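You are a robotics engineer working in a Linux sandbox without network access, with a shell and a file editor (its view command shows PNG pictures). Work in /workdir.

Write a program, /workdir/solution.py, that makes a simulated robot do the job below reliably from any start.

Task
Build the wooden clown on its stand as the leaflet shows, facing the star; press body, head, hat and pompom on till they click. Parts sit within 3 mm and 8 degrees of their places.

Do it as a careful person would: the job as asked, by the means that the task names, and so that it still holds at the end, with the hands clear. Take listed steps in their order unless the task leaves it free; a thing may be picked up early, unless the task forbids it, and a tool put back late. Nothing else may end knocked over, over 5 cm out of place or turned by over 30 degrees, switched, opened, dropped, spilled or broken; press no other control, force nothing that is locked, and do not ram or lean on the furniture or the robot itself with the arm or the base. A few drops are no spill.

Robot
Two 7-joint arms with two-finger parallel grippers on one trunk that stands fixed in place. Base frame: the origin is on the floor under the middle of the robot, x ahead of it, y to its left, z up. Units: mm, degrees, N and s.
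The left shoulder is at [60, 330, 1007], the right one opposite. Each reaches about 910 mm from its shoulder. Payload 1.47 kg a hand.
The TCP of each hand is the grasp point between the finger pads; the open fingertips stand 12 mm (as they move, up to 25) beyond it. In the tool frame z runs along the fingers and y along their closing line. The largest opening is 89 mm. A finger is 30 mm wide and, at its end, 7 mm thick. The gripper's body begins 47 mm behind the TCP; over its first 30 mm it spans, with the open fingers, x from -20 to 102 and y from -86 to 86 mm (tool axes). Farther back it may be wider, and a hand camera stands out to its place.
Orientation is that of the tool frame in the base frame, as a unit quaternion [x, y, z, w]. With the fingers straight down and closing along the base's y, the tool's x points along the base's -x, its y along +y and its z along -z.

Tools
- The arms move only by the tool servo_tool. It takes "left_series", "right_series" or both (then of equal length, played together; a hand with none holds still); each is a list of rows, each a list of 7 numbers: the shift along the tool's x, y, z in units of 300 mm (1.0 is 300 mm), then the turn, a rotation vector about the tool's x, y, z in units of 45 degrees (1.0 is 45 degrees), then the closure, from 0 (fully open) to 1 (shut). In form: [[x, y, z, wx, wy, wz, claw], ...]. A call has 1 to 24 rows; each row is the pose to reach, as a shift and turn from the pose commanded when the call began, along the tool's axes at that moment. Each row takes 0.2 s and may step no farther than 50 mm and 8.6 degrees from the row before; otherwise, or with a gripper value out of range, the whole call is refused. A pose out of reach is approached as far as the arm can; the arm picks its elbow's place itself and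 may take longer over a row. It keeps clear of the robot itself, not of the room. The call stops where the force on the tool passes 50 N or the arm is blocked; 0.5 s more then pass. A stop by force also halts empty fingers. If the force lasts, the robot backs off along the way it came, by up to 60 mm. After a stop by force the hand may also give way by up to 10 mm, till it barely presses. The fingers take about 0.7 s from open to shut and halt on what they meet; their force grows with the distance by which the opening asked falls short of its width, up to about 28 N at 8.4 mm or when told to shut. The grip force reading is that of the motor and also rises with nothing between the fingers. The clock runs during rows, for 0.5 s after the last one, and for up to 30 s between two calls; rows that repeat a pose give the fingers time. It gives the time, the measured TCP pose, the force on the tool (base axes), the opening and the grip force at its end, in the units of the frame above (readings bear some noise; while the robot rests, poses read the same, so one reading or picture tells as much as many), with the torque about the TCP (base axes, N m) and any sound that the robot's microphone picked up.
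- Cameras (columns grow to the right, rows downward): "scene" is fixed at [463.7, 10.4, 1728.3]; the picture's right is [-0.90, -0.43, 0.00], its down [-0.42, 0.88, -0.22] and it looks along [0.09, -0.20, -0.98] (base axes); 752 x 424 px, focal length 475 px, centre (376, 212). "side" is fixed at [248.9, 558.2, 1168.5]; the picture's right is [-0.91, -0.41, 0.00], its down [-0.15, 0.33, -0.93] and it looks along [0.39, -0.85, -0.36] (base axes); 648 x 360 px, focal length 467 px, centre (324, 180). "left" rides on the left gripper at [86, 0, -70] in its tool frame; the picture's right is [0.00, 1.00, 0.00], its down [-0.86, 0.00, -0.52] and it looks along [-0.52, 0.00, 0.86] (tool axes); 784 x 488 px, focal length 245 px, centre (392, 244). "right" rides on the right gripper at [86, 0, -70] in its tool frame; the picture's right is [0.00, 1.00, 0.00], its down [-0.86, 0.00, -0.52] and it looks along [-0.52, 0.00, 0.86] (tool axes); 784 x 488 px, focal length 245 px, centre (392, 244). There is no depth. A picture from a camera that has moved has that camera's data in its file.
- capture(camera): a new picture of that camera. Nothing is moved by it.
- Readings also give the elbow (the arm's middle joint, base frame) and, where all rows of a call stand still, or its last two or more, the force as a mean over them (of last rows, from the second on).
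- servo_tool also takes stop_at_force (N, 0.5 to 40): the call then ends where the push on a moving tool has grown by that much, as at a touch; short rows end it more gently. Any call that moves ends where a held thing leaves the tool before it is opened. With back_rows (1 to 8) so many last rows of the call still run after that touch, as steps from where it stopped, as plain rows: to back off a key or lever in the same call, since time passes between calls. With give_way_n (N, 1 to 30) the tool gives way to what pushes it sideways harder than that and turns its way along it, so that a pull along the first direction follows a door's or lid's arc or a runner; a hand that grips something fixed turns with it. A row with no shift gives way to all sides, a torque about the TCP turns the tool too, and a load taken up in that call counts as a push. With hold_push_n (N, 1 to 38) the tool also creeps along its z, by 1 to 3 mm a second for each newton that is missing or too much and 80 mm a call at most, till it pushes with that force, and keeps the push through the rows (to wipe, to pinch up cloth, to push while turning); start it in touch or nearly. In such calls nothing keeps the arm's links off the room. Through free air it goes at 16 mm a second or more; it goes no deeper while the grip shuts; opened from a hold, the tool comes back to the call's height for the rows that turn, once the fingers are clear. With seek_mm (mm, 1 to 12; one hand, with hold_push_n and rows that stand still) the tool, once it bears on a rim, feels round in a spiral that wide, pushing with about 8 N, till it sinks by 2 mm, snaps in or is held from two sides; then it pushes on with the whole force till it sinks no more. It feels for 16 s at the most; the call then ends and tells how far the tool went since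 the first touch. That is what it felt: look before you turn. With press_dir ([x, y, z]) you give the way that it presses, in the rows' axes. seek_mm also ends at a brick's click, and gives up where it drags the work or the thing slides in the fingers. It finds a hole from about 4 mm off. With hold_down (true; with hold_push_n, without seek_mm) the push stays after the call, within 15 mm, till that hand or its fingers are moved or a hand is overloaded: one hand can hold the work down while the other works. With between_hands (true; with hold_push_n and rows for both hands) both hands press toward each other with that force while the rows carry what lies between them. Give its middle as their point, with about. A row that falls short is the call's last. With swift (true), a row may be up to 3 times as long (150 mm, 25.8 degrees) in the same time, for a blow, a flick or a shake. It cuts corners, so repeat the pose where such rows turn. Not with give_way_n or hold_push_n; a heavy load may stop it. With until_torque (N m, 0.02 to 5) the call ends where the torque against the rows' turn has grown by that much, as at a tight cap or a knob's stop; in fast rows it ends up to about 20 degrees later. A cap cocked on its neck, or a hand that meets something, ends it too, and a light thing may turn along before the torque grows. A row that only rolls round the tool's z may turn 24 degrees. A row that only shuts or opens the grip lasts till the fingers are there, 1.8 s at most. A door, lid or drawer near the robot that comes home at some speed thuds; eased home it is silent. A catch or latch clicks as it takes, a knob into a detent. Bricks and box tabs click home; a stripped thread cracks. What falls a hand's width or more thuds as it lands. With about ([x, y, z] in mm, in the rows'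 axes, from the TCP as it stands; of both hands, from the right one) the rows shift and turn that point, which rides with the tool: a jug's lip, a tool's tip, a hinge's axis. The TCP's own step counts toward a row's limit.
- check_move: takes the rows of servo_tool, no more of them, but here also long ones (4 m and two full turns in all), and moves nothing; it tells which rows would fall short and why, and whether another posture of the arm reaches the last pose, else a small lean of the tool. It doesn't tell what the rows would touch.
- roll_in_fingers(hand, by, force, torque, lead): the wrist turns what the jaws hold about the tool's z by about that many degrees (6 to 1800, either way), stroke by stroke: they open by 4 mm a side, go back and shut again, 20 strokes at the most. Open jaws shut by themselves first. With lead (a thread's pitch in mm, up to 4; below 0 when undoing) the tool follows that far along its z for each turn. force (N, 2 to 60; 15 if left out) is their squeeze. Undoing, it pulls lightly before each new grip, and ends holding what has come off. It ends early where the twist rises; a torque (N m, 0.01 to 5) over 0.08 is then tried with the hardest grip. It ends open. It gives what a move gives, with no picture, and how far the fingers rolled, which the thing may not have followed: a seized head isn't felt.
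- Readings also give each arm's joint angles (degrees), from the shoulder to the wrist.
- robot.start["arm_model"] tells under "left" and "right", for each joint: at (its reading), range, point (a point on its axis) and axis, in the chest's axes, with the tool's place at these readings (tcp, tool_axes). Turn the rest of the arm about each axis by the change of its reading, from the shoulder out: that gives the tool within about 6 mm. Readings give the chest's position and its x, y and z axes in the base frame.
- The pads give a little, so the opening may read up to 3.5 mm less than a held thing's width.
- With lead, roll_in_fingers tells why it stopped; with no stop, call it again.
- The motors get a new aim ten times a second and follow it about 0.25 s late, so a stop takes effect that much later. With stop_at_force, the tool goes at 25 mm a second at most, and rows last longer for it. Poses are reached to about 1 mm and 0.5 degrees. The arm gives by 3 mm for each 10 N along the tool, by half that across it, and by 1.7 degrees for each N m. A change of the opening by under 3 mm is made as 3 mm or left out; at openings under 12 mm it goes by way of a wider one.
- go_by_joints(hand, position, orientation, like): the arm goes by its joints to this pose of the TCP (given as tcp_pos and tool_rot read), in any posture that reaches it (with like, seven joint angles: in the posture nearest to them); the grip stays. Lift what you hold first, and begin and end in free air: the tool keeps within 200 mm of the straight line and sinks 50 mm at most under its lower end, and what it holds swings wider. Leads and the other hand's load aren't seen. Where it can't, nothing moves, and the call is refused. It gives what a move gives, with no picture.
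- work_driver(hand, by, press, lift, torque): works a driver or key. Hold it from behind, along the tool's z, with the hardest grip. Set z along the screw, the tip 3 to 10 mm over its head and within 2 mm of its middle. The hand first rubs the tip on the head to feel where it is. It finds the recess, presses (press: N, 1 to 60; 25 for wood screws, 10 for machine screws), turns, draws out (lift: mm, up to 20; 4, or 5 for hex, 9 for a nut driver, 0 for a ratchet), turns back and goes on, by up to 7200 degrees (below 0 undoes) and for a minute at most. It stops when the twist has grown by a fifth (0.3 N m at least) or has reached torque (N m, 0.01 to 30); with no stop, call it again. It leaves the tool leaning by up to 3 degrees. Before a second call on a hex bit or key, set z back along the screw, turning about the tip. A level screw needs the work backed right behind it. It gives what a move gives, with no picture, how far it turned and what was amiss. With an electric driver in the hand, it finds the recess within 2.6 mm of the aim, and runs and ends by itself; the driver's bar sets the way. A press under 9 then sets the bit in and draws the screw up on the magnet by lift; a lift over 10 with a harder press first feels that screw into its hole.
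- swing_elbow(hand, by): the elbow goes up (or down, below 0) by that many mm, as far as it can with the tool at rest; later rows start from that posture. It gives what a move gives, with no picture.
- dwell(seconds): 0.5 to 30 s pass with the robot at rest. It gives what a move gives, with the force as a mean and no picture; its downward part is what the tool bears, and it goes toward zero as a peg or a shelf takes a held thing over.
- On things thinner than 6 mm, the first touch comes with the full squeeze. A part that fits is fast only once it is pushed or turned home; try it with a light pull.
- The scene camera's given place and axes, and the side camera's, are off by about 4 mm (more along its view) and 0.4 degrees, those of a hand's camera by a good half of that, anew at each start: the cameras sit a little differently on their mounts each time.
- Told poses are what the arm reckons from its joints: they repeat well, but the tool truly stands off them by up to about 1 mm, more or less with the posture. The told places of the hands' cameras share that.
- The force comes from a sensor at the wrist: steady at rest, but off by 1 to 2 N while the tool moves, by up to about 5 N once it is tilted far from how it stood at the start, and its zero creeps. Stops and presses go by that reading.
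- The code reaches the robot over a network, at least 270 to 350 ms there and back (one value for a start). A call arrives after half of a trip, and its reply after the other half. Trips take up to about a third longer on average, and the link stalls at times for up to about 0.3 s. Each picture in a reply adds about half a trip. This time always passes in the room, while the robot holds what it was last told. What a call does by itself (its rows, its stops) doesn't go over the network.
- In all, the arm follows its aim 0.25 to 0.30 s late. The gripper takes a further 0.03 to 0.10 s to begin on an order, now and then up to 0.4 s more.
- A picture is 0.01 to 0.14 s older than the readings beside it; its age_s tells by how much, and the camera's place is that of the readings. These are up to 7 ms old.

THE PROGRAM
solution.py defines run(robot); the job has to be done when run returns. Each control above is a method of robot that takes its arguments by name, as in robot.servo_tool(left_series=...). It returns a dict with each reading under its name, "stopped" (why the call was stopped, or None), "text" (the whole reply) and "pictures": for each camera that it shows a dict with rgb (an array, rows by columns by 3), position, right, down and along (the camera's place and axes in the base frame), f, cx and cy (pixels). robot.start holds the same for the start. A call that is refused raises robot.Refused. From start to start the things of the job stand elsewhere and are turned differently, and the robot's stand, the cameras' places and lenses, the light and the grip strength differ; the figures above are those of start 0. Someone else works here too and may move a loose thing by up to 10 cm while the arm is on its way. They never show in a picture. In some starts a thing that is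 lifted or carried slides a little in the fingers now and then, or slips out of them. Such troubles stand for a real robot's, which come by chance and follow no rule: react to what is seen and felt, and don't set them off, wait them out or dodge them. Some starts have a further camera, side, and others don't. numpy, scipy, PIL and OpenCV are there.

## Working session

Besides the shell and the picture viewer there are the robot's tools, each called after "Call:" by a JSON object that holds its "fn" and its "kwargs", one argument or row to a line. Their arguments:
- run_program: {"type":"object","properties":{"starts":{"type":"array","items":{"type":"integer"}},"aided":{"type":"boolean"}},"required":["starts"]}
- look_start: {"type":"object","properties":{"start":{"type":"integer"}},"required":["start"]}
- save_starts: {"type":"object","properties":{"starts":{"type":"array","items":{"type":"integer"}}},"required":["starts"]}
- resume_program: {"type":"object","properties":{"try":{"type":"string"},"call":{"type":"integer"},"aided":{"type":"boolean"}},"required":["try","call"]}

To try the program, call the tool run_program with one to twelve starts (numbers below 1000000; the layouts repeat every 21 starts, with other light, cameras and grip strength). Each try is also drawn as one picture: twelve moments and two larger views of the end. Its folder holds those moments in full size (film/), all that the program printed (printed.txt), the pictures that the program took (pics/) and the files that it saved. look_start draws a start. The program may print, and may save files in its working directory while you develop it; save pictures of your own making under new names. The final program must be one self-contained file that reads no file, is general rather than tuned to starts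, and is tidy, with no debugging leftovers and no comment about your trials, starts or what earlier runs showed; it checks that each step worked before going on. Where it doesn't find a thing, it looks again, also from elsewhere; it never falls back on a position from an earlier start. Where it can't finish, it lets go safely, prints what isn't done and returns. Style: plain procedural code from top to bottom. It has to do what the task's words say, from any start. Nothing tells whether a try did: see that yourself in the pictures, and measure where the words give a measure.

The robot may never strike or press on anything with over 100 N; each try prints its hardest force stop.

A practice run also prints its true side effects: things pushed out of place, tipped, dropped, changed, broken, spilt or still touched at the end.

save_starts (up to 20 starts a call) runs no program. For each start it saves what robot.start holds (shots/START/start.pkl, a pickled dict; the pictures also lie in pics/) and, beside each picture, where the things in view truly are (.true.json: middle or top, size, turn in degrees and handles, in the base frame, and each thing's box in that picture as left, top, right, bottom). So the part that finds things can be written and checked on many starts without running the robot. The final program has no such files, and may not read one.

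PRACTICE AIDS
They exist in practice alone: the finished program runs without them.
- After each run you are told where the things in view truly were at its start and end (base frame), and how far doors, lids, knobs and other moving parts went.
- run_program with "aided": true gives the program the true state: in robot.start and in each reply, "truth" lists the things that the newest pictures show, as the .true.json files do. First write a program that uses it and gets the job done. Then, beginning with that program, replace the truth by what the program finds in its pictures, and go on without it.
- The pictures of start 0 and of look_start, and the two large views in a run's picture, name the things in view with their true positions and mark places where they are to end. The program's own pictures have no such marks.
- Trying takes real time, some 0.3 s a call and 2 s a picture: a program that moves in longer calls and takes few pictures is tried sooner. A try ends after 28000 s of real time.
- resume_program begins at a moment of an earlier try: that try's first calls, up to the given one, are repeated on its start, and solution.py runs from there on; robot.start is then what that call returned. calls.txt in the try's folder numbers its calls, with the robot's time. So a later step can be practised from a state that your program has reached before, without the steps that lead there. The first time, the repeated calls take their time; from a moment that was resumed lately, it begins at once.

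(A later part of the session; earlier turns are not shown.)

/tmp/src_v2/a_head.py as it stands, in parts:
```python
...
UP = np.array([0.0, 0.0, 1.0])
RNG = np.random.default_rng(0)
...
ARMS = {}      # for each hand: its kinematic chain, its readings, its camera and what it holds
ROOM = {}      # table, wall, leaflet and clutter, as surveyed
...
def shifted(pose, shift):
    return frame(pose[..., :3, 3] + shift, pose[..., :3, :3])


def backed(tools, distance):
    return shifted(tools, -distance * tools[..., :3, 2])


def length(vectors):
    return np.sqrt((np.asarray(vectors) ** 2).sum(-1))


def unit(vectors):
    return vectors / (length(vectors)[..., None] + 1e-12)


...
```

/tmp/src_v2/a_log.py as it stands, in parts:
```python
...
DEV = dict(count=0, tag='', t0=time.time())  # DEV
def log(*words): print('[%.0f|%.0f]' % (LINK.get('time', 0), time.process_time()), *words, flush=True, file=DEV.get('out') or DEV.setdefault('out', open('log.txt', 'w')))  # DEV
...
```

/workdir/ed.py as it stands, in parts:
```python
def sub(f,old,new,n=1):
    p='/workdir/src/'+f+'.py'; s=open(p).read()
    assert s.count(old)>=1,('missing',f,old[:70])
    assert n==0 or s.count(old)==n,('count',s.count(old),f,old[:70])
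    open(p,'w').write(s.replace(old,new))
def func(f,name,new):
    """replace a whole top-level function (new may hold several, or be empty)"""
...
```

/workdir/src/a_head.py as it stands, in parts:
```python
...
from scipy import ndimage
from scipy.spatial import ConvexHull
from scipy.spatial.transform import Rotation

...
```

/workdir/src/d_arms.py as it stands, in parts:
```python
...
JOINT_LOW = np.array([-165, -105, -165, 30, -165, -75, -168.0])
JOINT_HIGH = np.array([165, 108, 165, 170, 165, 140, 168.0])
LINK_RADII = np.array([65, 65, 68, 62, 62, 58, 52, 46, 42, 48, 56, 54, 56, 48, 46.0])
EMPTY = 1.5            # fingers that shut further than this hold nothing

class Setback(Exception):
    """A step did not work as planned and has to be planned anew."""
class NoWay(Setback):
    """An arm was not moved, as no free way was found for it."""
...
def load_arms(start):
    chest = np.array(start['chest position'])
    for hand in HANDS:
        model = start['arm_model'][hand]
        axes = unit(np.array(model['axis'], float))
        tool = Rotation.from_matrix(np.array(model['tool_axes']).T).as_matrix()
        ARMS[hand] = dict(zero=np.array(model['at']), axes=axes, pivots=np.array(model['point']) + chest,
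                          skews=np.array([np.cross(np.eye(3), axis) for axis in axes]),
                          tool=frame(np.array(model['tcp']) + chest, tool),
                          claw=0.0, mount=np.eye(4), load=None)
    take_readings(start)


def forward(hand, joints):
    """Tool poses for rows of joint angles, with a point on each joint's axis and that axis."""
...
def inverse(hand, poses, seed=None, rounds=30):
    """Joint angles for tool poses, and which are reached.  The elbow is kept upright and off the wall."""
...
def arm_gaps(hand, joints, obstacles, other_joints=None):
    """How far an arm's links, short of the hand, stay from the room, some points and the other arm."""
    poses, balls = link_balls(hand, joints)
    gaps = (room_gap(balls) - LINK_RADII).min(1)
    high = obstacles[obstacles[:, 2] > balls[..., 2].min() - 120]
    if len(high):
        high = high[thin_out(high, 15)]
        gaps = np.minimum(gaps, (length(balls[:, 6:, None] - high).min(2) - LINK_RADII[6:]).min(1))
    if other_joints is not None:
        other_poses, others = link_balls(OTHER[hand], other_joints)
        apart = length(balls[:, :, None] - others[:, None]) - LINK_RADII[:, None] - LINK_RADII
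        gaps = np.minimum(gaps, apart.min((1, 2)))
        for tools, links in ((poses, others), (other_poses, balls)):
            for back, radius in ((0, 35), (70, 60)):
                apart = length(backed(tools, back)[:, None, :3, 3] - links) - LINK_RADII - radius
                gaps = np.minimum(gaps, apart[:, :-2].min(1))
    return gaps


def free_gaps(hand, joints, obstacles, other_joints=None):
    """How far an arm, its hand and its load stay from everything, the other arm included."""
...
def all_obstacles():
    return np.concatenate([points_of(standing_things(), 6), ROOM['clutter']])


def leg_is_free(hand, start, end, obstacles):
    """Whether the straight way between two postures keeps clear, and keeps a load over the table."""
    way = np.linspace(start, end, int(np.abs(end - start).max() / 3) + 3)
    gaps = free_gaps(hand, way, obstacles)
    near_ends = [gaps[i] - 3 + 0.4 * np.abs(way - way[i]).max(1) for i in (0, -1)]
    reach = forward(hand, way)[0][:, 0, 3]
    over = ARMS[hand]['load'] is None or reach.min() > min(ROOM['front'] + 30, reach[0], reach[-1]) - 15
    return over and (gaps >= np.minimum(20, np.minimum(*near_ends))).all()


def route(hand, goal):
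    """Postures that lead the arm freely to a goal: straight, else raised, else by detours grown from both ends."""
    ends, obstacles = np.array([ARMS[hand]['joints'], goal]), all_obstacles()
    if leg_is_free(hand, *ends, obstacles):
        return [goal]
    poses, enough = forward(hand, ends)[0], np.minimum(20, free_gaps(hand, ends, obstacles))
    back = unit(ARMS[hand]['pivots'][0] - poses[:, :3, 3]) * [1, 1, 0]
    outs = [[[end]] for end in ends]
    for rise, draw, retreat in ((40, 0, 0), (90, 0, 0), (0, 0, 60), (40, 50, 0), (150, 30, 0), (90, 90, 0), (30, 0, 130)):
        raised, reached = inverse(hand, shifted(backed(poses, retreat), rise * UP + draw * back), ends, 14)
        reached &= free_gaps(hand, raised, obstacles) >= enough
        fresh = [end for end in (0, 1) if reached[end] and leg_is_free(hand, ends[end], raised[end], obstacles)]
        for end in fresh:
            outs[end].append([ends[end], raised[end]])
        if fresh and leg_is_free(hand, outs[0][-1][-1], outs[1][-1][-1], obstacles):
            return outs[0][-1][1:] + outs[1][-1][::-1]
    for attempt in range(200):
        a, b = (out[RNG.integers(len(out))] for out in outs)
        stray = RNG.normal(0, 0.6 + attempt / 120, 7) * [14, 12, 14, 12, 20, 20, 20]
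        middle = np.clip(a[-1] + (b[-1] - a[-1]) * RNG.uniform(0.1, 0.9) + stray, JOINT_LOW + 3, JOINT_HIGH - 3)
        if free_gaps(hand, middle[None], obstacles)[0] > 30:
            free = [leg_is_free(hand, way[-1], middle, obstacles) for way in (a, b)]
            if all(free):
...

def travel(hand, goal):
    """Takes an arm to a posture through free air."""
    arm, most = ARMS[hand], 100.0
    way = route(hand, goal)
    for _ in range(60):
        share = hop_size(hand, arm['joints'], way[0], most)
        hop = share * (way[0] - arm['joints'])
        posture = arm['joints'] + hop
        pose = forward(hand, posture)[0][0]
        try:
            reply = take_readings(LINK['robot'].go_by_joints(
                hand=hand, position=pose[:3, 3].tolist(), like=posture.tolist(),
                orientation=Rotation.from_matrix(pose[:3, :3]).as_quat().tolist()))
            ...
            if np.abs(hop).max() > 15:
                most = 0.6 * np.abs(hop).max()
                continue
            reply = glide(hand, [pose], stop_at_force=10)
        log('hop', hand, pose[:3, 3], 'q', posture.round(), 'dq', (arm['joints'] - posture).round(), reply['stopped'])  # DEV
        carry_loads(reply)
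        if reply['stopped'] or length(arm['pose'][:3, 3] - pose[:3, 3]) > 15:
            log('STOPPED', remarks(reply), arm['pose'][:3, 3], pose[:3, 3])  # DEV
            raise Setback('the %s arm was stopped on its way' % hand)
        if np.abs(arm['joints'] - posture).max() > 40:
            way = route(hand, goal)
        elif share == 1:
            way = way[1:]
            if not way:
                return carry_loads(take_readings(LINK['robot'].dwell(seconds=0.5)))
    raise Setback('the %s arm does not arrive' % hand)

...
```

```bash
cd /workdir && sed -n 331,600p src/g_hands.py; cat src/h_job.py; cat dev.py ed.py crop.py lg
```

```text
def come_in(hand, tool):
    """Comes in along the fingers; tells whether they got there."""
    glide(hand, [backed(tool, BACK_OFF - 12)])
    short = feel_to(hand, tool)
    if 1.0 < short < 4:
        glide(hand, [shifted(ARMS[hand]['pose'], UP)])
    return short < 4


def take_hold(hand, part, tool, width):
    arm = ARMS[hand]
    start = arm['pose']
    if come_in(hand, tool):
        set_opening(hand, 0)
        log('gripped', part['kind'], 'opening', arm['opening'], 'of', width)  # DEV
        if max(EMPTY, width - 14) < arm['opening'] < width + 5:
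            across = arm['pose'][:3, 1]
            part['pose'] = shifted(part['pose'], across * (across @ (arm['pose'] - tool)[:3, 3]))
            arm.update(load=part, grip=invert(arm['pose']) @ part['pose'], width=width)
            return
        set_opening(hand, max(width, arm['opening']) + PLAY)
    glide(hand, [start])
    part.update(misses=part.get('misses', 0) + 1, looked=False, fallen=True)
    raise Setback('the %s hand got no hold of the %s' % (hand, part['kind']))


def let_go(hand):
    """Opens the fingers a little and backs off along them."""
    arm = ARMS[hand]
    arm['load'] = None
    set_opening(hand, max(arm['width'], arm['opening']) + PLAY)
    glide(hand, [backed(arm['pose'], BACK_OFF)], 10)


def put_away(hand):
    """Lowers what a hand holds onto a free spot of the table, however it lies in the fingers."""
    arm = ARMS[hand]
    part = arm['load']
    if part is None:
        return
    park(OTHER[hand])
    for spot in free_spots(part, 6):
        azimuth, height = heading(spot - arm['pivots'][0]), 45 + 2 * MODELS[part['kind']]['radius']
        tools = frame(spot + (ROOM['top'] + height) * UP, aim(azimuth, np.array([10, 30, 45])))
        joints, reached = inverse(hand, tools)
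        try:
            if reached.any():
                travel(hand, joints[reached.argmax()])
                break
        except NoWay:
            continue
    feel_to(hand, shifted(arm['pose'], (ROOM['top'] + 12 - arm['pose'][2, 3]) * UP), 3)
    let_go(hand)
    part.update(lost=True, fallen=True)


def pick(part, move):
    hand = move['hand']
    take_hold(hand, part, reach_for(part, move), move['width'])
    way = part['pose'][:3, 2] if part['kind'] == 'balloon' and part['pose'][2, 2] > 0.9 else UP
    glide(hand, [shifted(ARMS[hand]['pose'], LIFT * way)], 8)
    check_hold(hand, [snapshot(hand)])


def set_down(part, move):
    hand = move['hand']
    arm = ARMS[hand]
    park(OTHER[hand])
    go_to(hand, shifted(move['place'] @ invert(arm['grip']), LIFT * UP), move['posture'])
    check_hold(hand, [snapshot(hand)])
    tool = move['place'] @ invert(arm['grip'])
    tool = shifted(tool, max(0, 1 - room_gap(apply(tool, hand_points(arm['opening']))).min()) * UP)
    glide(hand, [shifted(tool, 15 * UP)])
    feel_to(hand, shifted(tool, -UP), 4, 3)
    let_go(hand)
    part.update(pose=move['place'], looked=False, fallen=abs(move['place'][2, 2]) < 0.999)
    check_presence(part, snapshot(hand))


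def meeting_place(part, move):
    """A pose of the part, low over a free stretch of table, at which both hands can hold it; with their postures."""
    taker, giver = move['hand'], OTHER[move['hand']]
    grips = {giver: invert(ARMS[giver]['grip']), taker: move['grip']}
    widths = {giver: ARMS[giver]['width'], taker: move['width']}
    across = unit(grips['right'][:3, 2] - grips['left'][:3, 2])
    count, obstacles = 1500, obstacles_besides(part)
    axes = (from_vector(RNG.normal(0, 22, (count, 3)) * [1, 0, 1]) @ turn('Y', RNG.uniform(0, 360, count))
            @ Rotation.align_vectors([0, 1, 0], across)[0].as_matrix())
    spots = RNG.uniform((ROOM['front'] + 50, -300, 60), (700, 150, 230), (count, 3)) + ROOM['top'] * UP
    places = frame(spots - axes @ MODELS[part['kind']]['middle'], axes)
    flat = obstacles[thin_out(obstacles * [1, 1, 0], 12), :2]
    costs = ((spots[:, 2] - ROOM['top']) / 50 + np.maximum(0, 600 - spots[:, 0]) / 40
             + np.maximum(0, 60 - length(spots[:, None, :2] - flat).min(1)) / 30)
    live, postures = np.arange(count), {hand: np.zeros((count, 7)) for hand in HANDS}
    for hand in HANDS:
        tools = places[live] @ grips[hand]
        cost, postures[hand][live] = rate(hand, tools, np.full(len(live), widths[hand]), obstacles, 0, alone=True)
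        costs[live] += cost + np.where(hand_gap(tools, widths[hand], obstacles, 30) > 25, 0, np.inf)
        live = live[np.isfinite(costs[live])]
    if len(live):
        live = live[arm_gaps('right', postures['right'][live], obstacles, postures['left'][live]) > 15]
    if not len(live):
        raise Setback('the hands find no place to meet')
    best = live[costs[live].argmin()]
    log('meeting', spots[best], 'cost %.1f' % costs[best], len(live), 'tools', [(places[best] @ grips[h])[:3, 2] for h in HANDS])  # DEV
    return places[best], {hand: postures[hand][best] for hand in HANDS}


def pass_over(part, move):
    taker, giver = move['hand'], OTHER[move['hand']]
    place, postures = meeting_place(part, move)
    park(taker)
    travel(giver, postures[giver])
    fingers = hand_points(ARMS[giver]['width'] + PLAY)
    tool = part['pose'] @ move['grip']
    go_to_open(taker, tool, postures[taker], roomy_opening(tool, move['width'], apply(ARMS[giver]['pose'], fingers)))
    pictures = [snapshot(hand) for hand in HANDS]
    check_hold(giver, pictures)
    if hand_gap((part['pose'] @ move['grip'])[None], ARMS[taker]['opening'], apply(ARMS[giver]['pose'], fingers))[0] < 0:
        raise Setback('the fingers are in the way of each other')
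    seen = refine(pictures, dict(part), known_things(part), (3, 2, 2), taker, (np.eye(3), (3, 3, 3), (1, 1, 1)))
    ARMS[giver]['load'], part['pose'] = None, seen['pose']
    try:
        take_hold(taker, part, seen['pose'] @ move['grip'], move['width'])
    except Setback:
        ARMS[giver]['load'] = part
        raise
    let_go(giver)
    check_hold(taker, [snapshot(hand) for hand in HANDS])


def side_views(hand, part, spot, coming):
    """Pictures of a held part and the peg at a spot, taken from two sides by the free hand."""
    pictures, carrier = [], the(STEPS[part['kind']]['carrier'])
    for side in (-35, 35):
        ideal = aim(heading(spot - ARMS[hand]['pivots'][0]) + side, 70)[:, 2]
        try:
            pictures.append(watch(hand, spot + 5 * UP, ideal, [part, carrier], pictures, coming))
        except NoWay:
            break
    return pictures


def line_up(hand, part, seat, pictures):
    """Brings a held part just over its peg, looking again after each correction; gives the tool's pose at the seat."""
    arm, kind = ARMS[hand], part['kind']
    watching = bool(pictures)
    for _ in range(4):
        pictures = pictures + [snapshot(hand)]
        check_hold(hand, pictures)
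        tool = aligned(kind, measure_seat(part, seat, pictures, hand), part['pose']) @ invert(arm['grip'])
        above = shifted(tool, (STEPS[kind]['entry'] + 4) * UP)
        shift, swing = (above - arm['pose'])[:3, 3], length(to_vector(above[:3, :3] @ arm['pose'][:3, :3].T))
        log('  line up: shift', shift, 'swing %.1f' % swing)  # DEV
        glide(hand, [shifted(above, 4 * UP)] * int(length(shift[:2]) > 2 or swing > 5) + [above], 10)
        if length((arm['pose'] - above)[:2, 3]) > 0.3:
            glide(hand, [above])
        if length(shift) < 2 and swing < 4:
            break
        pictures = [snapshot(OTHER[hand])] if watching else []
    return tool


def lower_onto(hand, part, seat, tool, drop):
    """Slides a held part down its peg, to a height of drop over its seat, and makes sure that it is on."""
    arm, kind = ARMS[hand], part['kind']
    entry = STEPS[kind]['entry']
    tool = shifted(tool, RNG.normal(0, min(0.4 * part.get('misses', 0), 1), 3) * [1, 1, 0])
    if feel_to(hand, shifted(tool, max(drop, entry - 7) * UP), 4, 1.5) < 4.5:
        feel_to(hand, shifted(tool, drop * UP), 6, 4)
    for _ in range(3):
        pictures = [snapshot(each) for each in HANDS]
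        measure_hold(hand, pictures)
        place = measure_seat(part, seat, pictures, hand)
        side, height, tilt, spin = misfit(kind, part['pose'], place)
        log('descended', kind, 'side %.1f height %.1f of %.0f tilt %.1f spin %.1f' % (side, height, drop, tilt, spin), 'hand', (arm['pose'] - tool)[:3, 3], 'F', arm['force'])  # DEV
        if side > 3.5 or height > entry - 2.5 or tilt > 25:
            break
        middle, upright = centre_of(part) if kind in ROUND else part['pose'][:3, 3], aligned(kind, place, part['pose'])
        swing = upright[:3, :3] @ part['pose'][:3, :3].T if tilt > 4 else turn('Z', -spin)
        goal = frame(middle, swing) @ shifted(arm['pose'], -middle)
        if tilt > 4 or abs(spin) > 1.5:
            feel_to(hand, goal)
        if height < drop + 3 or feel_to(hand, shifted(goal, (drop - height) * UP), 8, 3) < 2:
            return
    else:
        if kind != 'shoe' or height < 25:
            return
    glide(hand, [shifted(arm['pose'], (tool[2, 3] + entry + HOVER - arm['pose'][2, 3]) * UP)], 6)
    part['misses'] = part.get('misses', 0) + 1
    if part['misses'] % 3 == 0:
        put_away(hand)
    raise Setback('the %s missed its peg' % kind)


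def mount(part, move):
    hand, stand, kind = move['hand'], the('stand'), part['kind']
    arm, entry, clicks = ARMS[hand], STEPS[kind]['entry'], LINK['clicks']
    seat = min(free_seats(kind), key=lambda seat: misfit(kind, move['place'], place_of(kind, seat))[0])
    drop = max(0, misfit(kind, move['place'], place_of(kind, seat))[1])
    tool = move['place'] @ invert(arm['grip'])
    coming = inverse(hand, np.array([tool, backed(tool, BACK_OFF)]), move['posture'], 14)[0]
    park(OTHER[hand])
    try:
        go_to(hand, shifted(tool, (entry - drop + HOVER) * UP), move['posture'])
        check_presence(stand, snapshot(hand))
        pictures = side_views(OTHER[hand], part, place_of(kind, seat)[:3, 3] + entry * UP, coming)
        lower_onto(hand, part, seat, line_up(hand, part, seat, pictures), drop)
        if DEV.get('peg press'): clicks += 1  # DEV
        if kind in CLICKING and LINK['clicks'] == clicks:
            press(hand)
        let_go(hand)
    finally:
        if not holder_of(part) and misfit(kind, part['pose'], place_of(kind, seat))[0] < 8:    # let go, or slipped out
            part.update(seat=seat, pose=place_of(kind, seat), clicked=LINK['clicks'] > clicks, lost=False,
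                        fault='is not checked')
    judge_seat(part, [snapshot(hand), snapshot(OTHER[hand])])


def straighten(part, place):
    """Takes a placed part again, and turns it and pushes it to where it belongs."""
    kind = part['kind']
    move = plan_touch(part, *grips_for(part), aligned(kind, place, part['pose']))
    hand = move['hand']
    take_hold(hand, part, reach_for(part, move), move['width'])
    goal = aligned(kind, place, part['pose']) @ invert(ARMS[hand]['grip'])
    feel_to(hand, shifted(goal, max(0, misfit(kind, part['pose'], place)[1]) * UP), 8, 2)
    feel_to(hand, goal, 8, 2)
    let_go(hand)
    part['pose'] = place


def press_home(part, place):
    """Presses on the top of a placed part with the fingertips, which hold its peg between them."""
    move = plan_touch(part, *pressing_grips(part['kind']), part['pose'])
    hand, clicks = move['hand'], LINK['clicks']
    ARMS[hand]['width'] = move['width']
    if come_in(hand, reach_for(part, move)):
        set_opening(hand, 0)
        press(hand)
    let_go(hand)
    part.update(pose=place, clicked=LINK['clicks'] > clicks, misses=part.get('misses', 0) + 1)


def put_right(part):
    """Takes a closer look at a placed part that seems faulty, and mends what this shows."""
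    pictures = views_of(centre_of(part), (68, 55), [part])
    place = judge_seat(part, pictures) if pictures else part['pose']
    if part['fault']:
        part['corrections'] = part.get('corrections', 0) + 1
    if part['fault'] == 'is off its peg':
        part.update(lost=True, fallen=True)
    elif part['fault'] == 'has not clicked':
        press_home(part, place)
    elif part['fault'] == 'sits askew':
        straighten(part, place)
# ---------------------------------------------------------------- the job

ACTIONS = {'pick': pick, 'pass': pass_over, 'set down': set_down, 'mount': mount}


def free_seats(kind):
    taken = [thing['seat'][0, 3] for thing in placed_things() if thing['kind'] == kind]
    return [frame(seat[:3], turn('Z', seat[3])) for seat in STEPS[kind]['seats'] if seat[0] not in taken]


def unfinished(kind):
    """The parts of a kind that are still to be worked on, the most pressing first."""
    parts = [thing for thing in THINGS if thing['kind'] == kind
             and ('seat' not in thing or thing['fault'] and thing.get('corrections', 0) + thing.get('searches', 0) < 5)]
    return sorted(parts, key=lambda part: (not holder_of(part), 'seat' not in part, part.get('setbacks', 0) // 3,
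                                           not part.get('fallen'), not part.get('lost')))


def advance(part):
    """Does the next thing that a part needs."""
    kind, stand = part['kind'], the('stand')
    if stand.get('lost'):
        return find_again(stand)
    if part.get('lost'):
        return find_again(part)
    if 'seat' in part:
        return put_right(part)
    doubtful = kind in ('arm', 'head') or part.get('fallen') or part['score'] < SURE[kind]
    if doubtful and not part.get('looked') and not holder_of(part):
        return inspect(part)
    for move in plan_moves(part, [place_of(kind, seat) for seat in free_seats(kind)]):
        DEV['tag'] = kind + ' ' + move['action']; log('==', DEV['tag'], move['hand'], 'tilt %.0f' % angle_between((move.get('place', np.eye(4)) @ move['grip'])[:3, 2], -UP), 'width', move['width'])  # DEV
        ACTIONS[move['action']](part, move)


def do_step(kind):
    """Works on the parts of one step of the leaflet; tells whether they all sit as they should."""
    for _ in range(12 + 8 * len(STEPS[kind]['seats'])):
        if not unfinished(kind) or any(thing.get('lost') and thing.get('searches', 0) > 1
                                       for thing in unfinished(kind) + [the('stand')]):
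            break
        part = unfinished(kind)[0]
        try:
            advance(part)
        except Setback as setback:
            log('SETBACK', setback)  # DEV
            print(setback)
            DEV['setbacks'] = DEV.get('setbacks', 0) + 1  # DEV
            if DEV['setbacks'] > 14 or LINK['time'] > 2600: return False  # DEV
            part['setbacks'] = part.get('setbacks', 0) + 1
        except Exception:  # DEV
            import traceback; log('EXCEPTION', traceback.format_exc()); print(traceback.format_exc()[-300:])  # DEV
            DEV['setbacks'] = DEV.get('setbacks', 0) + 5  # DEV
            if DEV['setbacks'] > 14: return False  # DEV
    return not unfinished(kind)


def check_clown():
    """Looks the finished clown over for parts that have been turned or knocked off since they were placed."""
    DEV['tag'] = 'check'  # DEV
    parts = [part for part in placed_things() if part['kind'] in ('shoe', 'arm', 'head', 'pompom', 'balloon')]
    pictures = views_of(centre_of(the('body')), (70, 70, 45), placed_things())
    for part in parts if pictures else []:
        part['corrections'] = 1
        judge_seat(part, pictures)


def clear_hands():
    for hand in HANDS:
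        try:
            put_away(hand)
            park(hand)
        except Setback as setback:
            print(setback)


def run(robot):
    LINK['robot'] = robot
    build_models()
    build_colour_table()
    load_arms(robot.start)
    try:
        survey(robot.start)
        if all(do_step(kind) for kind in STEPS):
            check_clown()
            all(do_step(kind) for kind in STEPS)
    except Setback as setback:
        print(setback)
    clear_hands()
    left = [thing for thing in THINGS if thing['kind'] in STEPS and ('seat' not in thing or thing['fault'])]
    for part in left:
        print('not done: the %s %s' % (part['kind'], part['fault'] if 'seat' in part else 'is not mounted'))
    print('the clown is built' if THINGS and not left else 'the clown is not finished')
import sys,glob,json,pickle,time,os
for m in sorted(glob.glob('/workdir/src/*.py')): exec(compile(open(m).read(),m,'exec'))
from PIL import Image
DEV['out']=sys.stdout
np.set_printoptions(precision=2,suppress=True,linewidth=220)
KIND={'doll stand':'stand','clown shoe':'shoe','ankle frill':'frill','striped leg bead':'bead','clown body':'body','clown arm':'arm','neck ruff':'ruff','clown head':'head','yarn hair ring':'hair','clown hat':'hat','pompom':'pompom','wooden balloon':'balloon'}
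build_models(); build_colour_table(); ROOM['top']=740.
def sheet(ims,cols,out='/tmp/a.png'):
    h,w=ims[0].shape[:2]
    W=np.zeros((h*((len(ims)+cols-1)//cols),w*cols,3),np.uint8)
    for k,i in enumerate(ims): W[(k//cols)*h:(k//cols+1)*h,(k%cols)*w:(k%cols+1)*w]=i
    Image.fromarray(W).save(out)
def show(pic,things,around=(),half=None,size=360,ctr=None,label=''):
    P=centre_of(things[0]) if ctr is None else ctr
    half=half or MODELS[things[0]['kind']]['radius']*1.25+3
    uv,d=project(pic,P); r=half*pic['f']/d; k=size/2/r
    A=np.array([[1/k,0,uv[0]-r-.5+.5/k],[0,1/k,uv[1]-r-.5+.5/k]])
    im=np.clip(cv2.warpAffine(pic['rgb']*[1.05,1.15,1.2],A,(size,size),flags=cv2.INTER_CUBIC|cv2.WARP_INVERSE_MAP),0,255).astype(np.uint8)
    for t in things:
        line=outline(pic,MODELS[t['kind']]['pieces'],t['pose'],bodies_in(pic,[o for o in [*things,*around] if o is not t]))
        if line is None: continue
        off,fitn=find_edges(pic,line,2)
        for p,n,o,f in zip(line['pixels'],line['normals'],off*line['coarse'],fitn):
            a=(p-uv+r)*k; b=(p+n*o-uv+r)*k
            cv2.circle(im,(int(a[0]),int(a[1])),1,(255,0,255),-1)
            if f>0.12: cv2.line(im,(int(a[0]),int(a[1])),(int(b[0]),int(b[1])),(0,255,0),1)
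    if label: cv2.putText(im,label,(3,14),0,0.45,(0,0,0),3); cv2.putText(im,label,(3,14),0,0.45,(255,255,255),1)
    return im
def classes(pic):
    pal=np.array([(90,120,140),(255,255,255),(20,20,20),(255,0,0),(0,60,255),(255,255,0),(200,130,60),(0,220,100)],float)
    P=MODELS['colours'][pic['index']]
    im=P@pal+(1-P.sum(2,keepdims=True))*[255,0,255]
    im[~pic['clear']]*=0.6
    return im.clip(0,255).astype(np.uint8)
def oldpic(f,h='right',corr=None,table=None):
    c=json.load(open(f.replace('.png','.json')))
    T=frame(c['position'],Rotation.from_matrix(np.array([c['right'],c['down'],c['along']]).T).as_matrix())
    hands=[]
    for k in HANDS:
        tool=T@invert(CAMERA_MOUNT) if k==h else frame(c[k+'_tcp_pos'],Rotation.from_quat(c[k+'_tool_rot']).as_matrix())
        hands.append((hand_pieces(c[k+'_width'])[:10 if k==h else 99],tool))
    p=dict(raw=np.array(Image.open(f).convert('RGB')),pose=T if corr is None else T@corr,f=c['f'],centre=np.array([c['cx'],c['cy']],float),hand=h,hands=hands,doubt=0.4,truth=c.get('truth',[]),name=f)
    develop(p,table_colour([p]) if table is None else table)
    return p
def loadpic(f,table=None):
    s=pickle.load(open(f.replace('.png','.pkl'),'rb'))
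    p=dict(raw=np.array(Image.open(f.replace('.pkl','.png')).convert('RGB')),told=s['told'],pose=s['pose'],f=s['f'],centre=s['centre'],hand=s['hand'],doubt=0.4,truth=s['truth'],name=f,state=s,
      hands=[(hand_pieces(s['arms'][h]['opening'])[:10 if h==s['hand'] else None],s['arms'][h]['pose']) for h in HANDS])
    if table is None: table=s['arms'][s['hand']]['table']
    if table is not None: develop(p,table)
    return p
def loadsurvey(run,cal=True):
    n=int(run.split('start')[-1])%21
    load_arms(pickle.load(open(f'/workdir/shots/{n%20}/start.pkl','rb')))
    ps=[loadpic(f) for f in sorted(glob.glob(f'/workdir/runs/{run}/p0*.png'))[:12]]
    ROOM.update(top=740.0, front=490.0, wall=-480.0, leaflet=([0],[845.0]), clutter=np.zeros((0, 3)))
    for h in HANDS: ARMS[h]['table']=table_colour([p for p in ps if p['hand']==h])
    for p in ps: develop(p,ARMS[p['hand']]['table'])
    for h in HANDS: ARMS[h]['mount']=np.eye(4)
    for p in ps: p['pose']=p['told']
    if cal:
        fit(ps,[],[],reaches=(16,10,6,3,2),calibrate=True)
        measure_room(ps)
    truth={}
    for p in ps:
        for t in p['truth'] or []: truth[(t['name'],tuple(t['centre']))]=t
    return ps,[dict(t,kind=KIND[t['name']]) for t in truth.values() if t['name'] in KIND]
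RUNS=['007_start2','007_start13','008_start7','008_start8','008_start10','008_start11','008_start14']
def mvec(h): return np.r_[ARMS[h]['mount'][:3,3],to_vector(ARMS[h]['mount'][:3,:3])]
def truepose(t,sign=1):
    R=turn('ZX',t['yaw'],sign*t['tilt']); k=t['kind']
    return frame(np.array(t['centre'])-R@MODELS[k]['box'],R)
def load12(run,pat):
    ps=[]
    for f in sorted(glob.glob(f'/workdir/runs/{run}_start12/{pat}.png')):
        p=oldpic(f,table=TABLE12); p['told']=p['pose']; p['pose']=p['told']@ARMS['right']['mount']
        p['truth']=[dict(t,kind=KIND[t['name']]) for t in p['truth'] if t['name'] in KIND]
        ps.append(p)
    return ps
def init12():
    global TABLE12
    load_arms(pickle.load(open('/workdir/shots/12/start.pkl','rb')))
    TABLE12=table_colour([oldpic(f) for f in glob.glob('/workdir/runs/004_start12/*_0.png')])
    ps=load12('004','*_0')[:8]
    fit(ps,[],[],reaches=(16,10,6,3,2),calibrate=True)
def loadclose(run):
    """survey + close pictures, things from truth; returns list of scenes (pictures, thing, around)"""
    ps,tr=loadsurvey(run)
    things=[dict(kind=t['kind'],pose=truepose(t),truth=t) for t in tr]
    for f in sorted(glob.glob(f'/workdir/runs/{run}/p0*.png'))[12:]:
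        p=loadpic(f); p['pose']=p['told']@ARMS[p['hand']]['mount']; ps.append(p)
    for t in things:
        t['pics']=[p for p in ps if any(x['name']==t['truth']['name'] and x['centre']==t['truth']['centre'] for x in p['truth']) and within(p,project(p,centre_of(t))[0],10) and project(p,centre_of(t))[1]<230]
        t['pics'].sort(key=lambda p:(p['state']['tag']!=t['kind'],project(p,centre_of(t))[1]))
    return ps,things
def boxc(t): return apply(t['pose'],MODELS[t['kind']]['box'][None])[0]
def restore(run,name):
    """state at a picture"""
    n=int(run.split('start')[-1])%21
    load_arms(pickle.load(open(f'/workdir/shots/{n%20}/start.pkl','rb')))
    s=pickle.load(open(f'/workdir/runs/{run}/{name}.pkl','rb'))
    ROOM.update(s['room'],clutter=np.zeros((0,3))); THINGS[:]=[dict(t) for t in s['things']]
    for h in HANDS:
        ARMS[h].update({k:v for k,v in s['arms'][h].items() if v is not None}); ARMS[h]['parked']=inverse(h,PARKING[h])[0][0]
        ARMS[h]['load']=None if s['loads'][h] is None else THINGS[s['loads'][h]]
        ARMS[h].setdefault('width',ARMS[h]['opening'])
    DEV['truth']=s['truth']
    return s
def pics(run,*ns): return [loadpic(f'/workdir/runs/{run}/p{n:03d}.png') for n in ns]
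def sub(f,old,new,n=1):
    p='/workdir/src/'+f+'.py'; s=open(p).read()
    assert s.count(old)>=1,('missing',f,old[:70])
    assert n==0 or s.count(old)==n,('count',s.count(old),f,old[:70])
    open(p,'w').write(s.replace(old,new))
def func(f,name,new):
    """replace a whole top-level function (new may hold several, or be empty)"""
    import re
    p='/workdir/src/'+f+'.py'; s=open(p).read()
    m=re.search(r'^def %s\(.*?(?=\n\n\n|\Z)'%name,s,re.S|re.M); assert m,name
    new=new.strip('\n')
    s=s[:m.start()]+new+s[m.end():] if new else s[:m.start()]+s[m.end():].lstrip('\n')
    open(p,'w').write(s.rstrip('\n')+'\n')
from dev import *
# crop.py kind run:n,n,n[:state] ...
ims=[]
for spec in sys.argv[2:]:
  run,ns,*st=spec.split(':')
  for n in map(int,ns.split(',')):
    s=restore(run,'p%03d'%(int(st[0]) if st else n)); p=pics(run,n)[0]
    cands=[t for t in THINGS if t['kind']==sys.argv[1] and t['pose'] is not None]
    part=next((t for t in cands if holder_of(t)),None) or min(cands,key=lambda t:length(project(p,centre_of(t))[0]-p['centre']))
    a=show(p,[part],known_things(part),half=MODELS[part['kind']]['radius']*1.15+5,size=260,label='%s %d %s'%(run[-2:],n,p['hand'])); ims.append(a)
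sheet(ims,5)
#!/bin/bash
# lg RUN [level] [from] [to] : compact view of a dev log. level 0: key events; 1: + fits; 2: all
f=runs/$1/log.txt; lv=${2:-0}; a=${3:-0}; b=${4:-99999}
awk -v a=$a -v b=$b -F'[][|]' '{ if ($0 ~ /^\[[0-9]+\|/) t=$2+0; if (t>=a && t<=b) print }' $f | case $lv in
0) grep -E "\] (==|SETBACK|EXCEPTION|SEAT|pressed|STOPPED|HEARD|found again)|^[^[]" | sed -E 's/width [0-9.]+//; s/size \[[^]]*\] //; s/  +/ /g' | cut -c1-170;;
1) grep -v -E "\] (hop|picture|  candidate|glide|watch|refused|  rival|  settle)" | sed -E 's/spread \[.*//; s/  +/ /g' | cut -c1-230;;
*) sed -E 's/  +/ /g' | cut -c1-260;;
esac
```

```bash
cd /workdir && grep -h "SEAT" runs/014_start*/log.txt | grep -E "SEAT (body|head|hat|arm|hair|ruff)" | sed -E 's/size \[[^]]*\] //; s/  +/ /g; s/^\[[0-9|]*\] //' | cut -c1-150 | awk '!s[$0]++' | head -50; grep -h refused runs/014_start*/log.txt | sed -E 's/.*\] ([A-Za-z].*)$/\1/' | cut -c1-200 | sed -E 's/[0-9.-]+/N/g' | sort | uniq -c | sort -rn | head
```

```text
SEAT body side 0.0 height 0.5 tilt 0.2 spin -0.3 None TRUE [ 0. 0. 97.] tilt 0 yaw 0
SEAT arm side 0.6 height -0.7 tilt 3.4 spin 0.0 None TRUE [ 37.9 -0.5 100. ] tilt 6 yaw -1
SEAT arm side 0.5 height -1.0 tilt 3.0 spin 2.7 None TRUE [-38.1 -1.1 100. ] tilt 6 yaw -177
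SEAT ruff side 0.5 height -0.0 tilt 1.2 spin 0.0 None TRUE [ 0. 0. 117.] tilt 0 yaw -101
SEAT head side 0.4 height 3.2 tilt 2.9 spin -1.3 sits askew TRUE [ -0.8 -3.9 152. ] tilt 3 yaw 1
SEAT head side 0.2 height 3.6 tilt 2.7 spin 1.2 sits askew TRUE [ -0.8 -3.9 152. ] tilt 3 yaw 1
SEAT head side 0.4 height 2.7 tilt 0.2 spin -0.1 sits askew TRUE [ 0.4 -3.1 152. ] tilt 0 yaw 0
SEAT head side 0.9 height 2.7 tilt 0.5 spin 0.1 None TRUE [ 0.4 -3.1 152. ] tilt 1 yaw 0
SEAT hair side 0.6 height 0.1 tilt 1.1 spin 0.0 None TRUE [ -0.2 -1. 166. ] tilt 1 yaw 37
SEAT hat side 0.4 height 0.4 tilt 0.7 spin 0.0 None TRUE [ -1. 0.2 187. ] tilt 1 yaw -173
SEAT body side 0.3 height 0.6 tilt 0.2 spin -0.3 None TRUE [ 0. 0. 97.] tilt 0 yaw 0
SEAT arm side 0.5 height -1.1 tilt 3.1 spin 2.4 None TRUE [ 37. -0. 100.] tilt 6 yaw 1
SEAT arm side 1.5 height -1.7 tilt 2.2 spin 3.9 sits askew TRUE [-38. 0. 100.] tilt 6 yaw -178
SEAT arm side 0.6 height -1.3 tilt 2.6 spin 1.6 None TRUE [-38. 0. 100.] tilt 6 yaw -178
SEAT ruff side 0.6 height 0.3 tilt 1.7 spin 0.0 None TRUE [ -1. 0. 117.] tilt 1 yaw 55
SEAT head side 1.1 height 1.6 tilt 3.6 spin -47.3 has not clicked TRUE [ -4. -3. 151.] tilt 4 yaw -48
SEAT head side 1.0 height 1.6 tilt 3.4 spin -4.0 has not clicked TRUE [ -4. -3. 151.] tilt 4 yaw -48
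SEAT head side 2.0 height 2.0 tilt 3.6 spin -46.8 has not clicked TRUE [ -3. -3. 151.] tilt 4 yaw -47
SEAT head side 1.8 height 2.0 tilt 0.3 spin 0.2 has not clicked TRUE [ -2. -2. 151.] tilt 0 yaw -47
SEAT head side 2.5 height 1.6 tilt 1.5 spin 0.5 has not clicked TRUE [ -1. -3. 151.] tilt 2 yaw -47
SEAT head side 2.9 height 1.7 tilt 2.7 spin -2.9 has not clicked TRUE [ -2. -3. 151.] tilt 3 yaw -47
SEAT hair side 1.6 height -0.1 tilt 2.3 spin 0.0 None TRUE [ -0. -1. 165.] tilt 1 yaw -75
SEAT body side 0.4 height 1.0 tilt 0.3 spin -0.1 None TRUE [ 0. 0. 97.] tilt 0 yaw -1
SEAT arm side 0.4 height -1.1 tilt 2.0 spin -0.4 None TRUE [ 38. -0. 100.] tilt 6 yaw 0
SEAT arm side 0.2 height -1.1 tilt 3.1 spin -2.7 None TRUE [-37. 1. 100.] tilt 5 yaw 178
SEAT ruff side 0.3 height 0.9 tilt 1.0 spin 0.0 None TRUE [ 1. 1. 117.] tilt 1 yaw -167
SEAT body side 0.2 height 0.5 tilt 0.3 spin 0.2 None TRUE [ 0. 0. 97.] tilt 0 yaw 0
SEAT arm side 0.4 height -1.1 tilt 3.5 spin -1.5 None TRUE [ 37.5 -0.5 100. ] tilt 6 yaw -2
SEAT body side 0.3 height 1.0 tilt 0.0 spin 1.4 None TRUE [ 0. 0. 97.] tilt 0 yaw 2
    138 it found no way there; nothing moved
```

```bash
cd /workdir && grep -n -E "pressed|HEARD" runs/014_start12/log.txt runs/014_start0/log.txt | sed -E 's/  +/ /g' | cut -c1-170; cat /tmp/tp.py; ls runs | tail -20; ls runs/014_start12 | tail -12; df -h /workdir | tail -1
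```

```text
runs/014_start12/log.txt:677:[810|106] HEARD snap
runs/014_start12/log.txt:679:[810|106] pressed F [-2.2 -0.7 14.2] moved [ 0.1 -0.3 -1.6] asked [ -2.3 -0.4 -13.2] CLICK
runs/014_start12/log.txt:1140:[1373|183] pressed F [-0.9 1.1 22.4] moved [ 0.3 1. -6.5] asked [ -3.8 -1.1 -28.6] 
runs/014_start12/log.txt:1639:[1986|228] HEARD snap
runs/014_start12/log.txt:1641:[1986|228] pressed F [-1.4 -0.3 4.4] moved [ 0.2 0.1 -1.4] asked [ 0.1 0. -4.4] CLICK
runs/014_start0/log.txt:594:[680|93] HEARD snap
runs/014_start0/log.txt:596:[680|93] pressed F [-1. 0.5 16.9] moved [-0.2 0.7 -1.5] asked [ -2.3 -1.1 -13.2] CLICK
runs/014_start0/log.txt:982:[1130|135] HEARD snap
runs/014_start0/log.txt:984:[1130|135] pressed F [-0.9 -1.3 8.8] moved [ 0. -0.2 -3.5] asked [-0.4 -0.7 -8.8] CLICK
runs/014_start0/log.txt:1205:[1423|167] HEARD snap
runs/014_start0/log.txt:1207:[1423|167] pressed F [-1.4 -0.6 4.3] moved [-0.4 0.1 -1.3] asked [-0.1 -0. -4.4] CLICK
exec(open('/workdir/dev.py').read())
DEV['out']=open('/dev/null','w')
def layout(n):
    T={}
    for f in glob.glob(f'/workdir/shots/{n}/pics/*.true.json')+glob.glob(f'/workdir/shots/{n}/*.true.json'):
        d=json.load(open(f)); d=d if isinstance(d,list) else d.get('things',d)
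        for t in d: T[(t['name'],tuple(t['centre']))]=t
    load_arms(pickle.load(open(f'/workdir/shots/{n}/start.pkl','rb')))
    THINGS.clear()
    for t in T.values():
        t=dict(t,kind=KIND[t['name']]); p=truepose(t,1 if t['kind']!='arm' else RNG.choice([-1,1]))
        if t['kind']!='balloon' and not (t['kind']=='arm' and t['tilt']<20): p=set_on_table(t['kind'],p[:3,:3],apply(p,MODELS[t['kind']]['middle'][None])[0])
        THINGS.append(dict(kind=t['kind'],pose=p))
    y=[t for t in THINGS if t['kind']=='balloon'][0]['pose'][1,3]
    THINGS.append(dict(kind='rack',pose=frame((640,y+3,740))))
    ROOM.update(top=740.0, front=490.0, wall=y-600, leaflet=([0],[858.0]), clutter=np.zeros((0,3)))
    for h in HANDS: ARMS[h]['parked']=ARMS[h]['joints']=inverse(h,PARKING[h])[0][0]
def simulate(n):
    layout(n); stand=[t for t in THINGS if t['kind']=='stand'][0]; out=[]; T0=time.process_time()
    for kind in STEPS:
        for part in [t for t in THINGS if t['kind']==kind]:
            s=kind+':'; t0=time.process_time(); seats=free_seats(kind)
            for _ in range(4):
                try: ms=plan_moves(part,[stand['pose']@x for x in seats])
                except Setback as e: s+='FAIL(%s)'%str(e)[:10]; part.update(seat=seats[0],pose=stand['pose']@seats[0]); break
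                for m in ms:
                    if m['action']=='mount':
                        seat=min(seats,key=lambda x:misfit(kind,m['place'],stand['pose']@x)[0])
                        part.update(seat=seat,pose=stand['pose']@seat); d=misfit(kind,m['place'],part['pose'])[1]
                        s+='M%d'%angle_between((m['place']@m['grip'])[:3,2],-UP)+('^%d'%(d+.5) if d>1 else '')
                        if kind in CLICKING:
                            try: m=plan_touch(part,*pressing_grips(kind),part['pose']); s+='p%d'%angle_between((m['place']@m['grip'])[:3,2],-UP)
                            except Setback: s+='pFAIL'
                        elif kind not in ROUND:
                            p=part['pose']; part['pose']=p@frame(rotation=turn('Z',RNG.choice([-10,10])))
                            try: plan_touch(part,*grips_for(part),p)
                            except Setback: s+='sFAIL'
                            part['pose']=p
                    elif m['action']=='set down': part['pose']=m['place']; s+='_'
                    else: s+=('>' if m['action']=='pass' else '')+m['hand'][0].upper()
                if 'seat' in part: break
            out.append(s+('(%.0fs)'%(time.process_time()-t0) if time.process_time()-t0>12 else ''))
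    print(n,'%.0fs'%(time.process_time()-T0),' '.join(out),flush=True)
if __name__=='__main__':
    for n in sys.argv[1].split(','): simulate(int(n))
007_start13
007_start2
008_start10
008_start11
008_start14
008_start7
008_start8
009_start0
009_start7
010_start12
011_start12
012_start12
013_start0
013_start12
014_start0
014_start12
014_start3
014_start4
014_start5
014_start7
p316.png
p317.pkl
p317.png
p318.pkl
p318.png
p319.pkl
p319.png
p320.pkl
p320.png
pics
printed.txt
solution.py
/dev/vda        252G  4.7G   77G   6% /
```

```bash
cd /workdir && cp -r src src_014 && cat > /tmp/e1.py <<'EOF'
from ed import *
sub('a_head','from scipy.spatial import ConvexHull\n','from scipy.sparse.csgraph import dijkstra\nfrom scipy.spatial import ConvexHull\n')
func('d_arms','room_gap','''
def edge_gap(points, lean=0.0):
    """How far points are from the side wall and from the foot of the leaflets, or from their leaning face."""
    ahead = np.interp(points[..., 1], *ROOM['leaflet']) - points[..., 0]
    return np.minimum(points[..., 1] - ROOM['wall'], 0.96 * ahead + lean * (points[..., 2] - ROOM['top']))


def room_gap(points):
    """How far points are from the table top, the side wall and the leaflets."""
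    return np.minimum(points[..., 2] - ROOM['top'], edge_gap(points, 0.28))


def trunk_gap(points):
    """How far points are from the robot's trunk, which lies between, behind and below the shoulders."""
    mirrored = np.stack([points[..., 0], np.abs(points[..., 1]), points[..., 2]], -1)
    return length(np.maximum(mirrored - ARMS['left']['pivots'][1], 0)) - 75
''')
sub('d_arms','''    gaps = (room_gap(balls) - LINK_RADII).min(1)
''','''    gaps = np.minimum((room_gap(balls) - LINK_RADII).min(1), (trunk_gap(balls) - LINK_RADII)[:, 2:].min(1))
''')
sub('d_arms',"stay from the room, some points and the other arm.","stay from the room, the trunk, some points and the other arm.")
func('d_arms','leg_is_free','''
def leg_is_free(hand, start, end, obstacles):
    """Whether the straight way between two postures keeps clear, with the hand ahead and a load over the table."""
    arm = ARMS[hand]
    way = np.linspace(start, end, int(np.abs(end - start).max() / 3) + 3)
    ahead = forward(hand, way)[0][:, 0, 3]
    if ahead.min() < min(320 if arm['load'] is None else ROOM['front'] + 30, ahead[0], ahead[-1]) - 15:
        return False
    if any(np.abs(way - barred).max(1).min() < min(8, np.abs(start - barred).max()) for barred in arm['barred'][-4:]):
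        return False
    ends = free_gaps(hand, way[[0, -1]], obstacles)
    needed = np.min([np.minimum(20, ends[i] - 3 + 0.4 * np.abs(way - way[i]).max(1)) for i in (0, -1)], 0)
    coarse = np.arange(len(way)) % 4 == 2
    return all((free_gaps(hand, way[some], obstacles) >= needed[some]).all() for some in (coarse, ~coarse) if some.any())


def waypoints(hand, ends, obstacles, count):
    """Free postures for a way between two ends: raised from them, passed lately, and at random towards parking."""
    arm = ARMS[hand]
    poses = forward(hand, ends)[0]
    back = unit(arm['pivots'][0] - poses[:, :3, 3]) * [1, 1, 0]
    raised = [shifted(backed(poses, retreat), rise * UP + draw * back) for rise, draw, retreat in RAISES]
    raised, reached = inverse(hand, np.array(raised), np.tile(ends, (len(RAISES), 1)), 14)
    enough = np.tile(np.minimum(20, free_gaps(hand, ends, obstacles)), len(RAISES))
    raised = raised[reached & (free_gaps(hand, raised, obstacles) >= enough)]
    strays = ends[0] + RNG.random((count, 1)) * (ends[1] - ends[0])
    strays += RNG.random((count, 1)) * (arm['parked'] - strays) * [1, 1, 1, 1, 0.5, 0.5, 0]
    strays += RNG.normal(0, 1, (count, 7)) * [10, 10, 8, 10, 20, 20, 20]
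    others = np.clip([*arm['trail'][-8:], arm['parked'], *strays], JOINT_LOW + 3, JOINT_HIGH - 3)
    others = others[(forward(hand, others)[0][:, 0, 3] > 330) & (free_gaps(hand, others, obstacles) > 25)]
    return np.concatenate([raised, others])
''')
func('d_arms','route','''
def route(hand, goal, patience):
    """Postures that lead the arm freely to a goal: the shortest way by waypoints, whose legs are checked as needed."""
    ends, obstacles = np.array([ARMS[hand]['joints'], goal]), all_obstacles()
    if leg_is_free(hand, *ends, obstacles):
        return [goal]
    nodes = np.concatenate([ends, waypoints(hand, ends, obstacles, patience)])
    costs = length((nodes[:, None] - nodes) * [1, 1, 0.7, 1, 0.4, 0.5, 0.3]) + 8
    costs[0, 1] = costs[1, 0] = np.inf
    proven = np.zeros(costs.shape, bool)
    for _ in range(patience):
        onward = dijkstra(costs, indices=1, return_predecessors=True)[1]
        if onward[0] < 0:
            break
        way = [0]
        while way[-1] != 1:
            way.append(onward[way[-1]])
        for a, b in sorted(zip(way, way[1:]), key=lambda leg: min(leg)):
            proven[a, b] = proven[b, a] = proven[a, b] or leg_is_free(hand, nodes[a], nodes[b], obstacles)
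            if not proven[a, b]:
                costs[[a, b]] += 3 * ~proven[[a, b]]
                costs[a, b] = np.inf
                costs = np.maximum(costs, costs.T)
                break
        else:
            log('route', hand, 'by', way, 'of', len(nodes), 'tries', _)  # DEV
            return list(nodes[way[1:]])
    raise NoWay('no free way for the %s arm' % hand)
''')
sub('d_arms','''def travel(hand, goal):
    """Takes an arm to a posture through free air."""
    arm, most = ARMS[hand], 100.0
    way = route(hand, goal)
''','''def travel(hand, goal, patience=200):
    """Takes an arm to a posture through free air."""
    arm, most = ARMS[hand], 100.0
    way = route(hand, goal, patience)
    arm['trail'] += [arm['joints'], *way[:-1]]
''')
sub('d_arms',"            way = route(hand, goal)\n","            way = route(hand, goal, patience)\n")
sub('d_arms','''            raise Setback('the %s arm was stopped on its way' % hand)''','''            arm['barred'].append(posture)
            raise Setback('the %s arm was stopped on its way' % hand)''')
sub('d_arms',"claw=0.0, mount=np.eye(4), load=None)","claw=0.0, mount=np.eye(4), load=None, trail=[], barred=[])")
sub('d_arms','''EMPTY = 1.5 ''','''RAISES = ((40, 0, 0), (90, 0, 0), (0, 0, 60), (40, 50, 0), (150, 30, 0), (90, 90, 0), (30, 0, 130))   # up, in, back
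EMPTY = 1.5 ''')
EOF
./py /tmp/e1.py && ./lg 014_start7 2 | grep -n -E "SETBACK|STOPPED" | head -20
```

```text
542:[646|86] SETBACK the body has slid in the fingers
708:[846|107] SETBACK the arm missed its peg
749:[883|112] SETBACK the arm missed its peg
808:[956|118] SETBACK the arm missed its peg
840:[997|120] SETBACK the arm has slid in the fingers
873:[1032|125] SETBACK the arm has slid in the fingers
902:[1074|128] SETBACK the arm has slid in the fingers
958:[1129|134] SETBACK the arm missed its peg
985:[1170|141] SETBACK the arm has slid in the fingers
1054:[1236|149] SETBACK the arm missed its peg
1076:[1274|157] SETBACK the arm has slid in the fingers
1149:[1366|164] SETBACK the arm missed its peg
1245:[1510|182] STOPPED left hand out of reach, approached as far as the arm can: row 3 (row 3: the arm would meet the robot's body; short by 8.0 mm and 3.0 degrees) | left joints allow a turn about the tool's z of: [300.0, -50.0] [162.4 298.5 839.9] [147.8 312. 84
1246:[1510|182] SETBACK the left arm was stopped on its way
1279:[1558|186] STOPPED left joints allow a turn about the tool's z of: [10.0, -200.0] | stops so far: 1 | stopped in row 1 (left hand): the arm was blocked (arm near the robot's body); the commanded pose is now the measured one [455.7 -37.4 821.1] [472.2 -29.6 827
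1280:[1558|186] SETBACK the left arm was stopped on its way
1329:[1614|193] SETBACK the arm missed its peg
```

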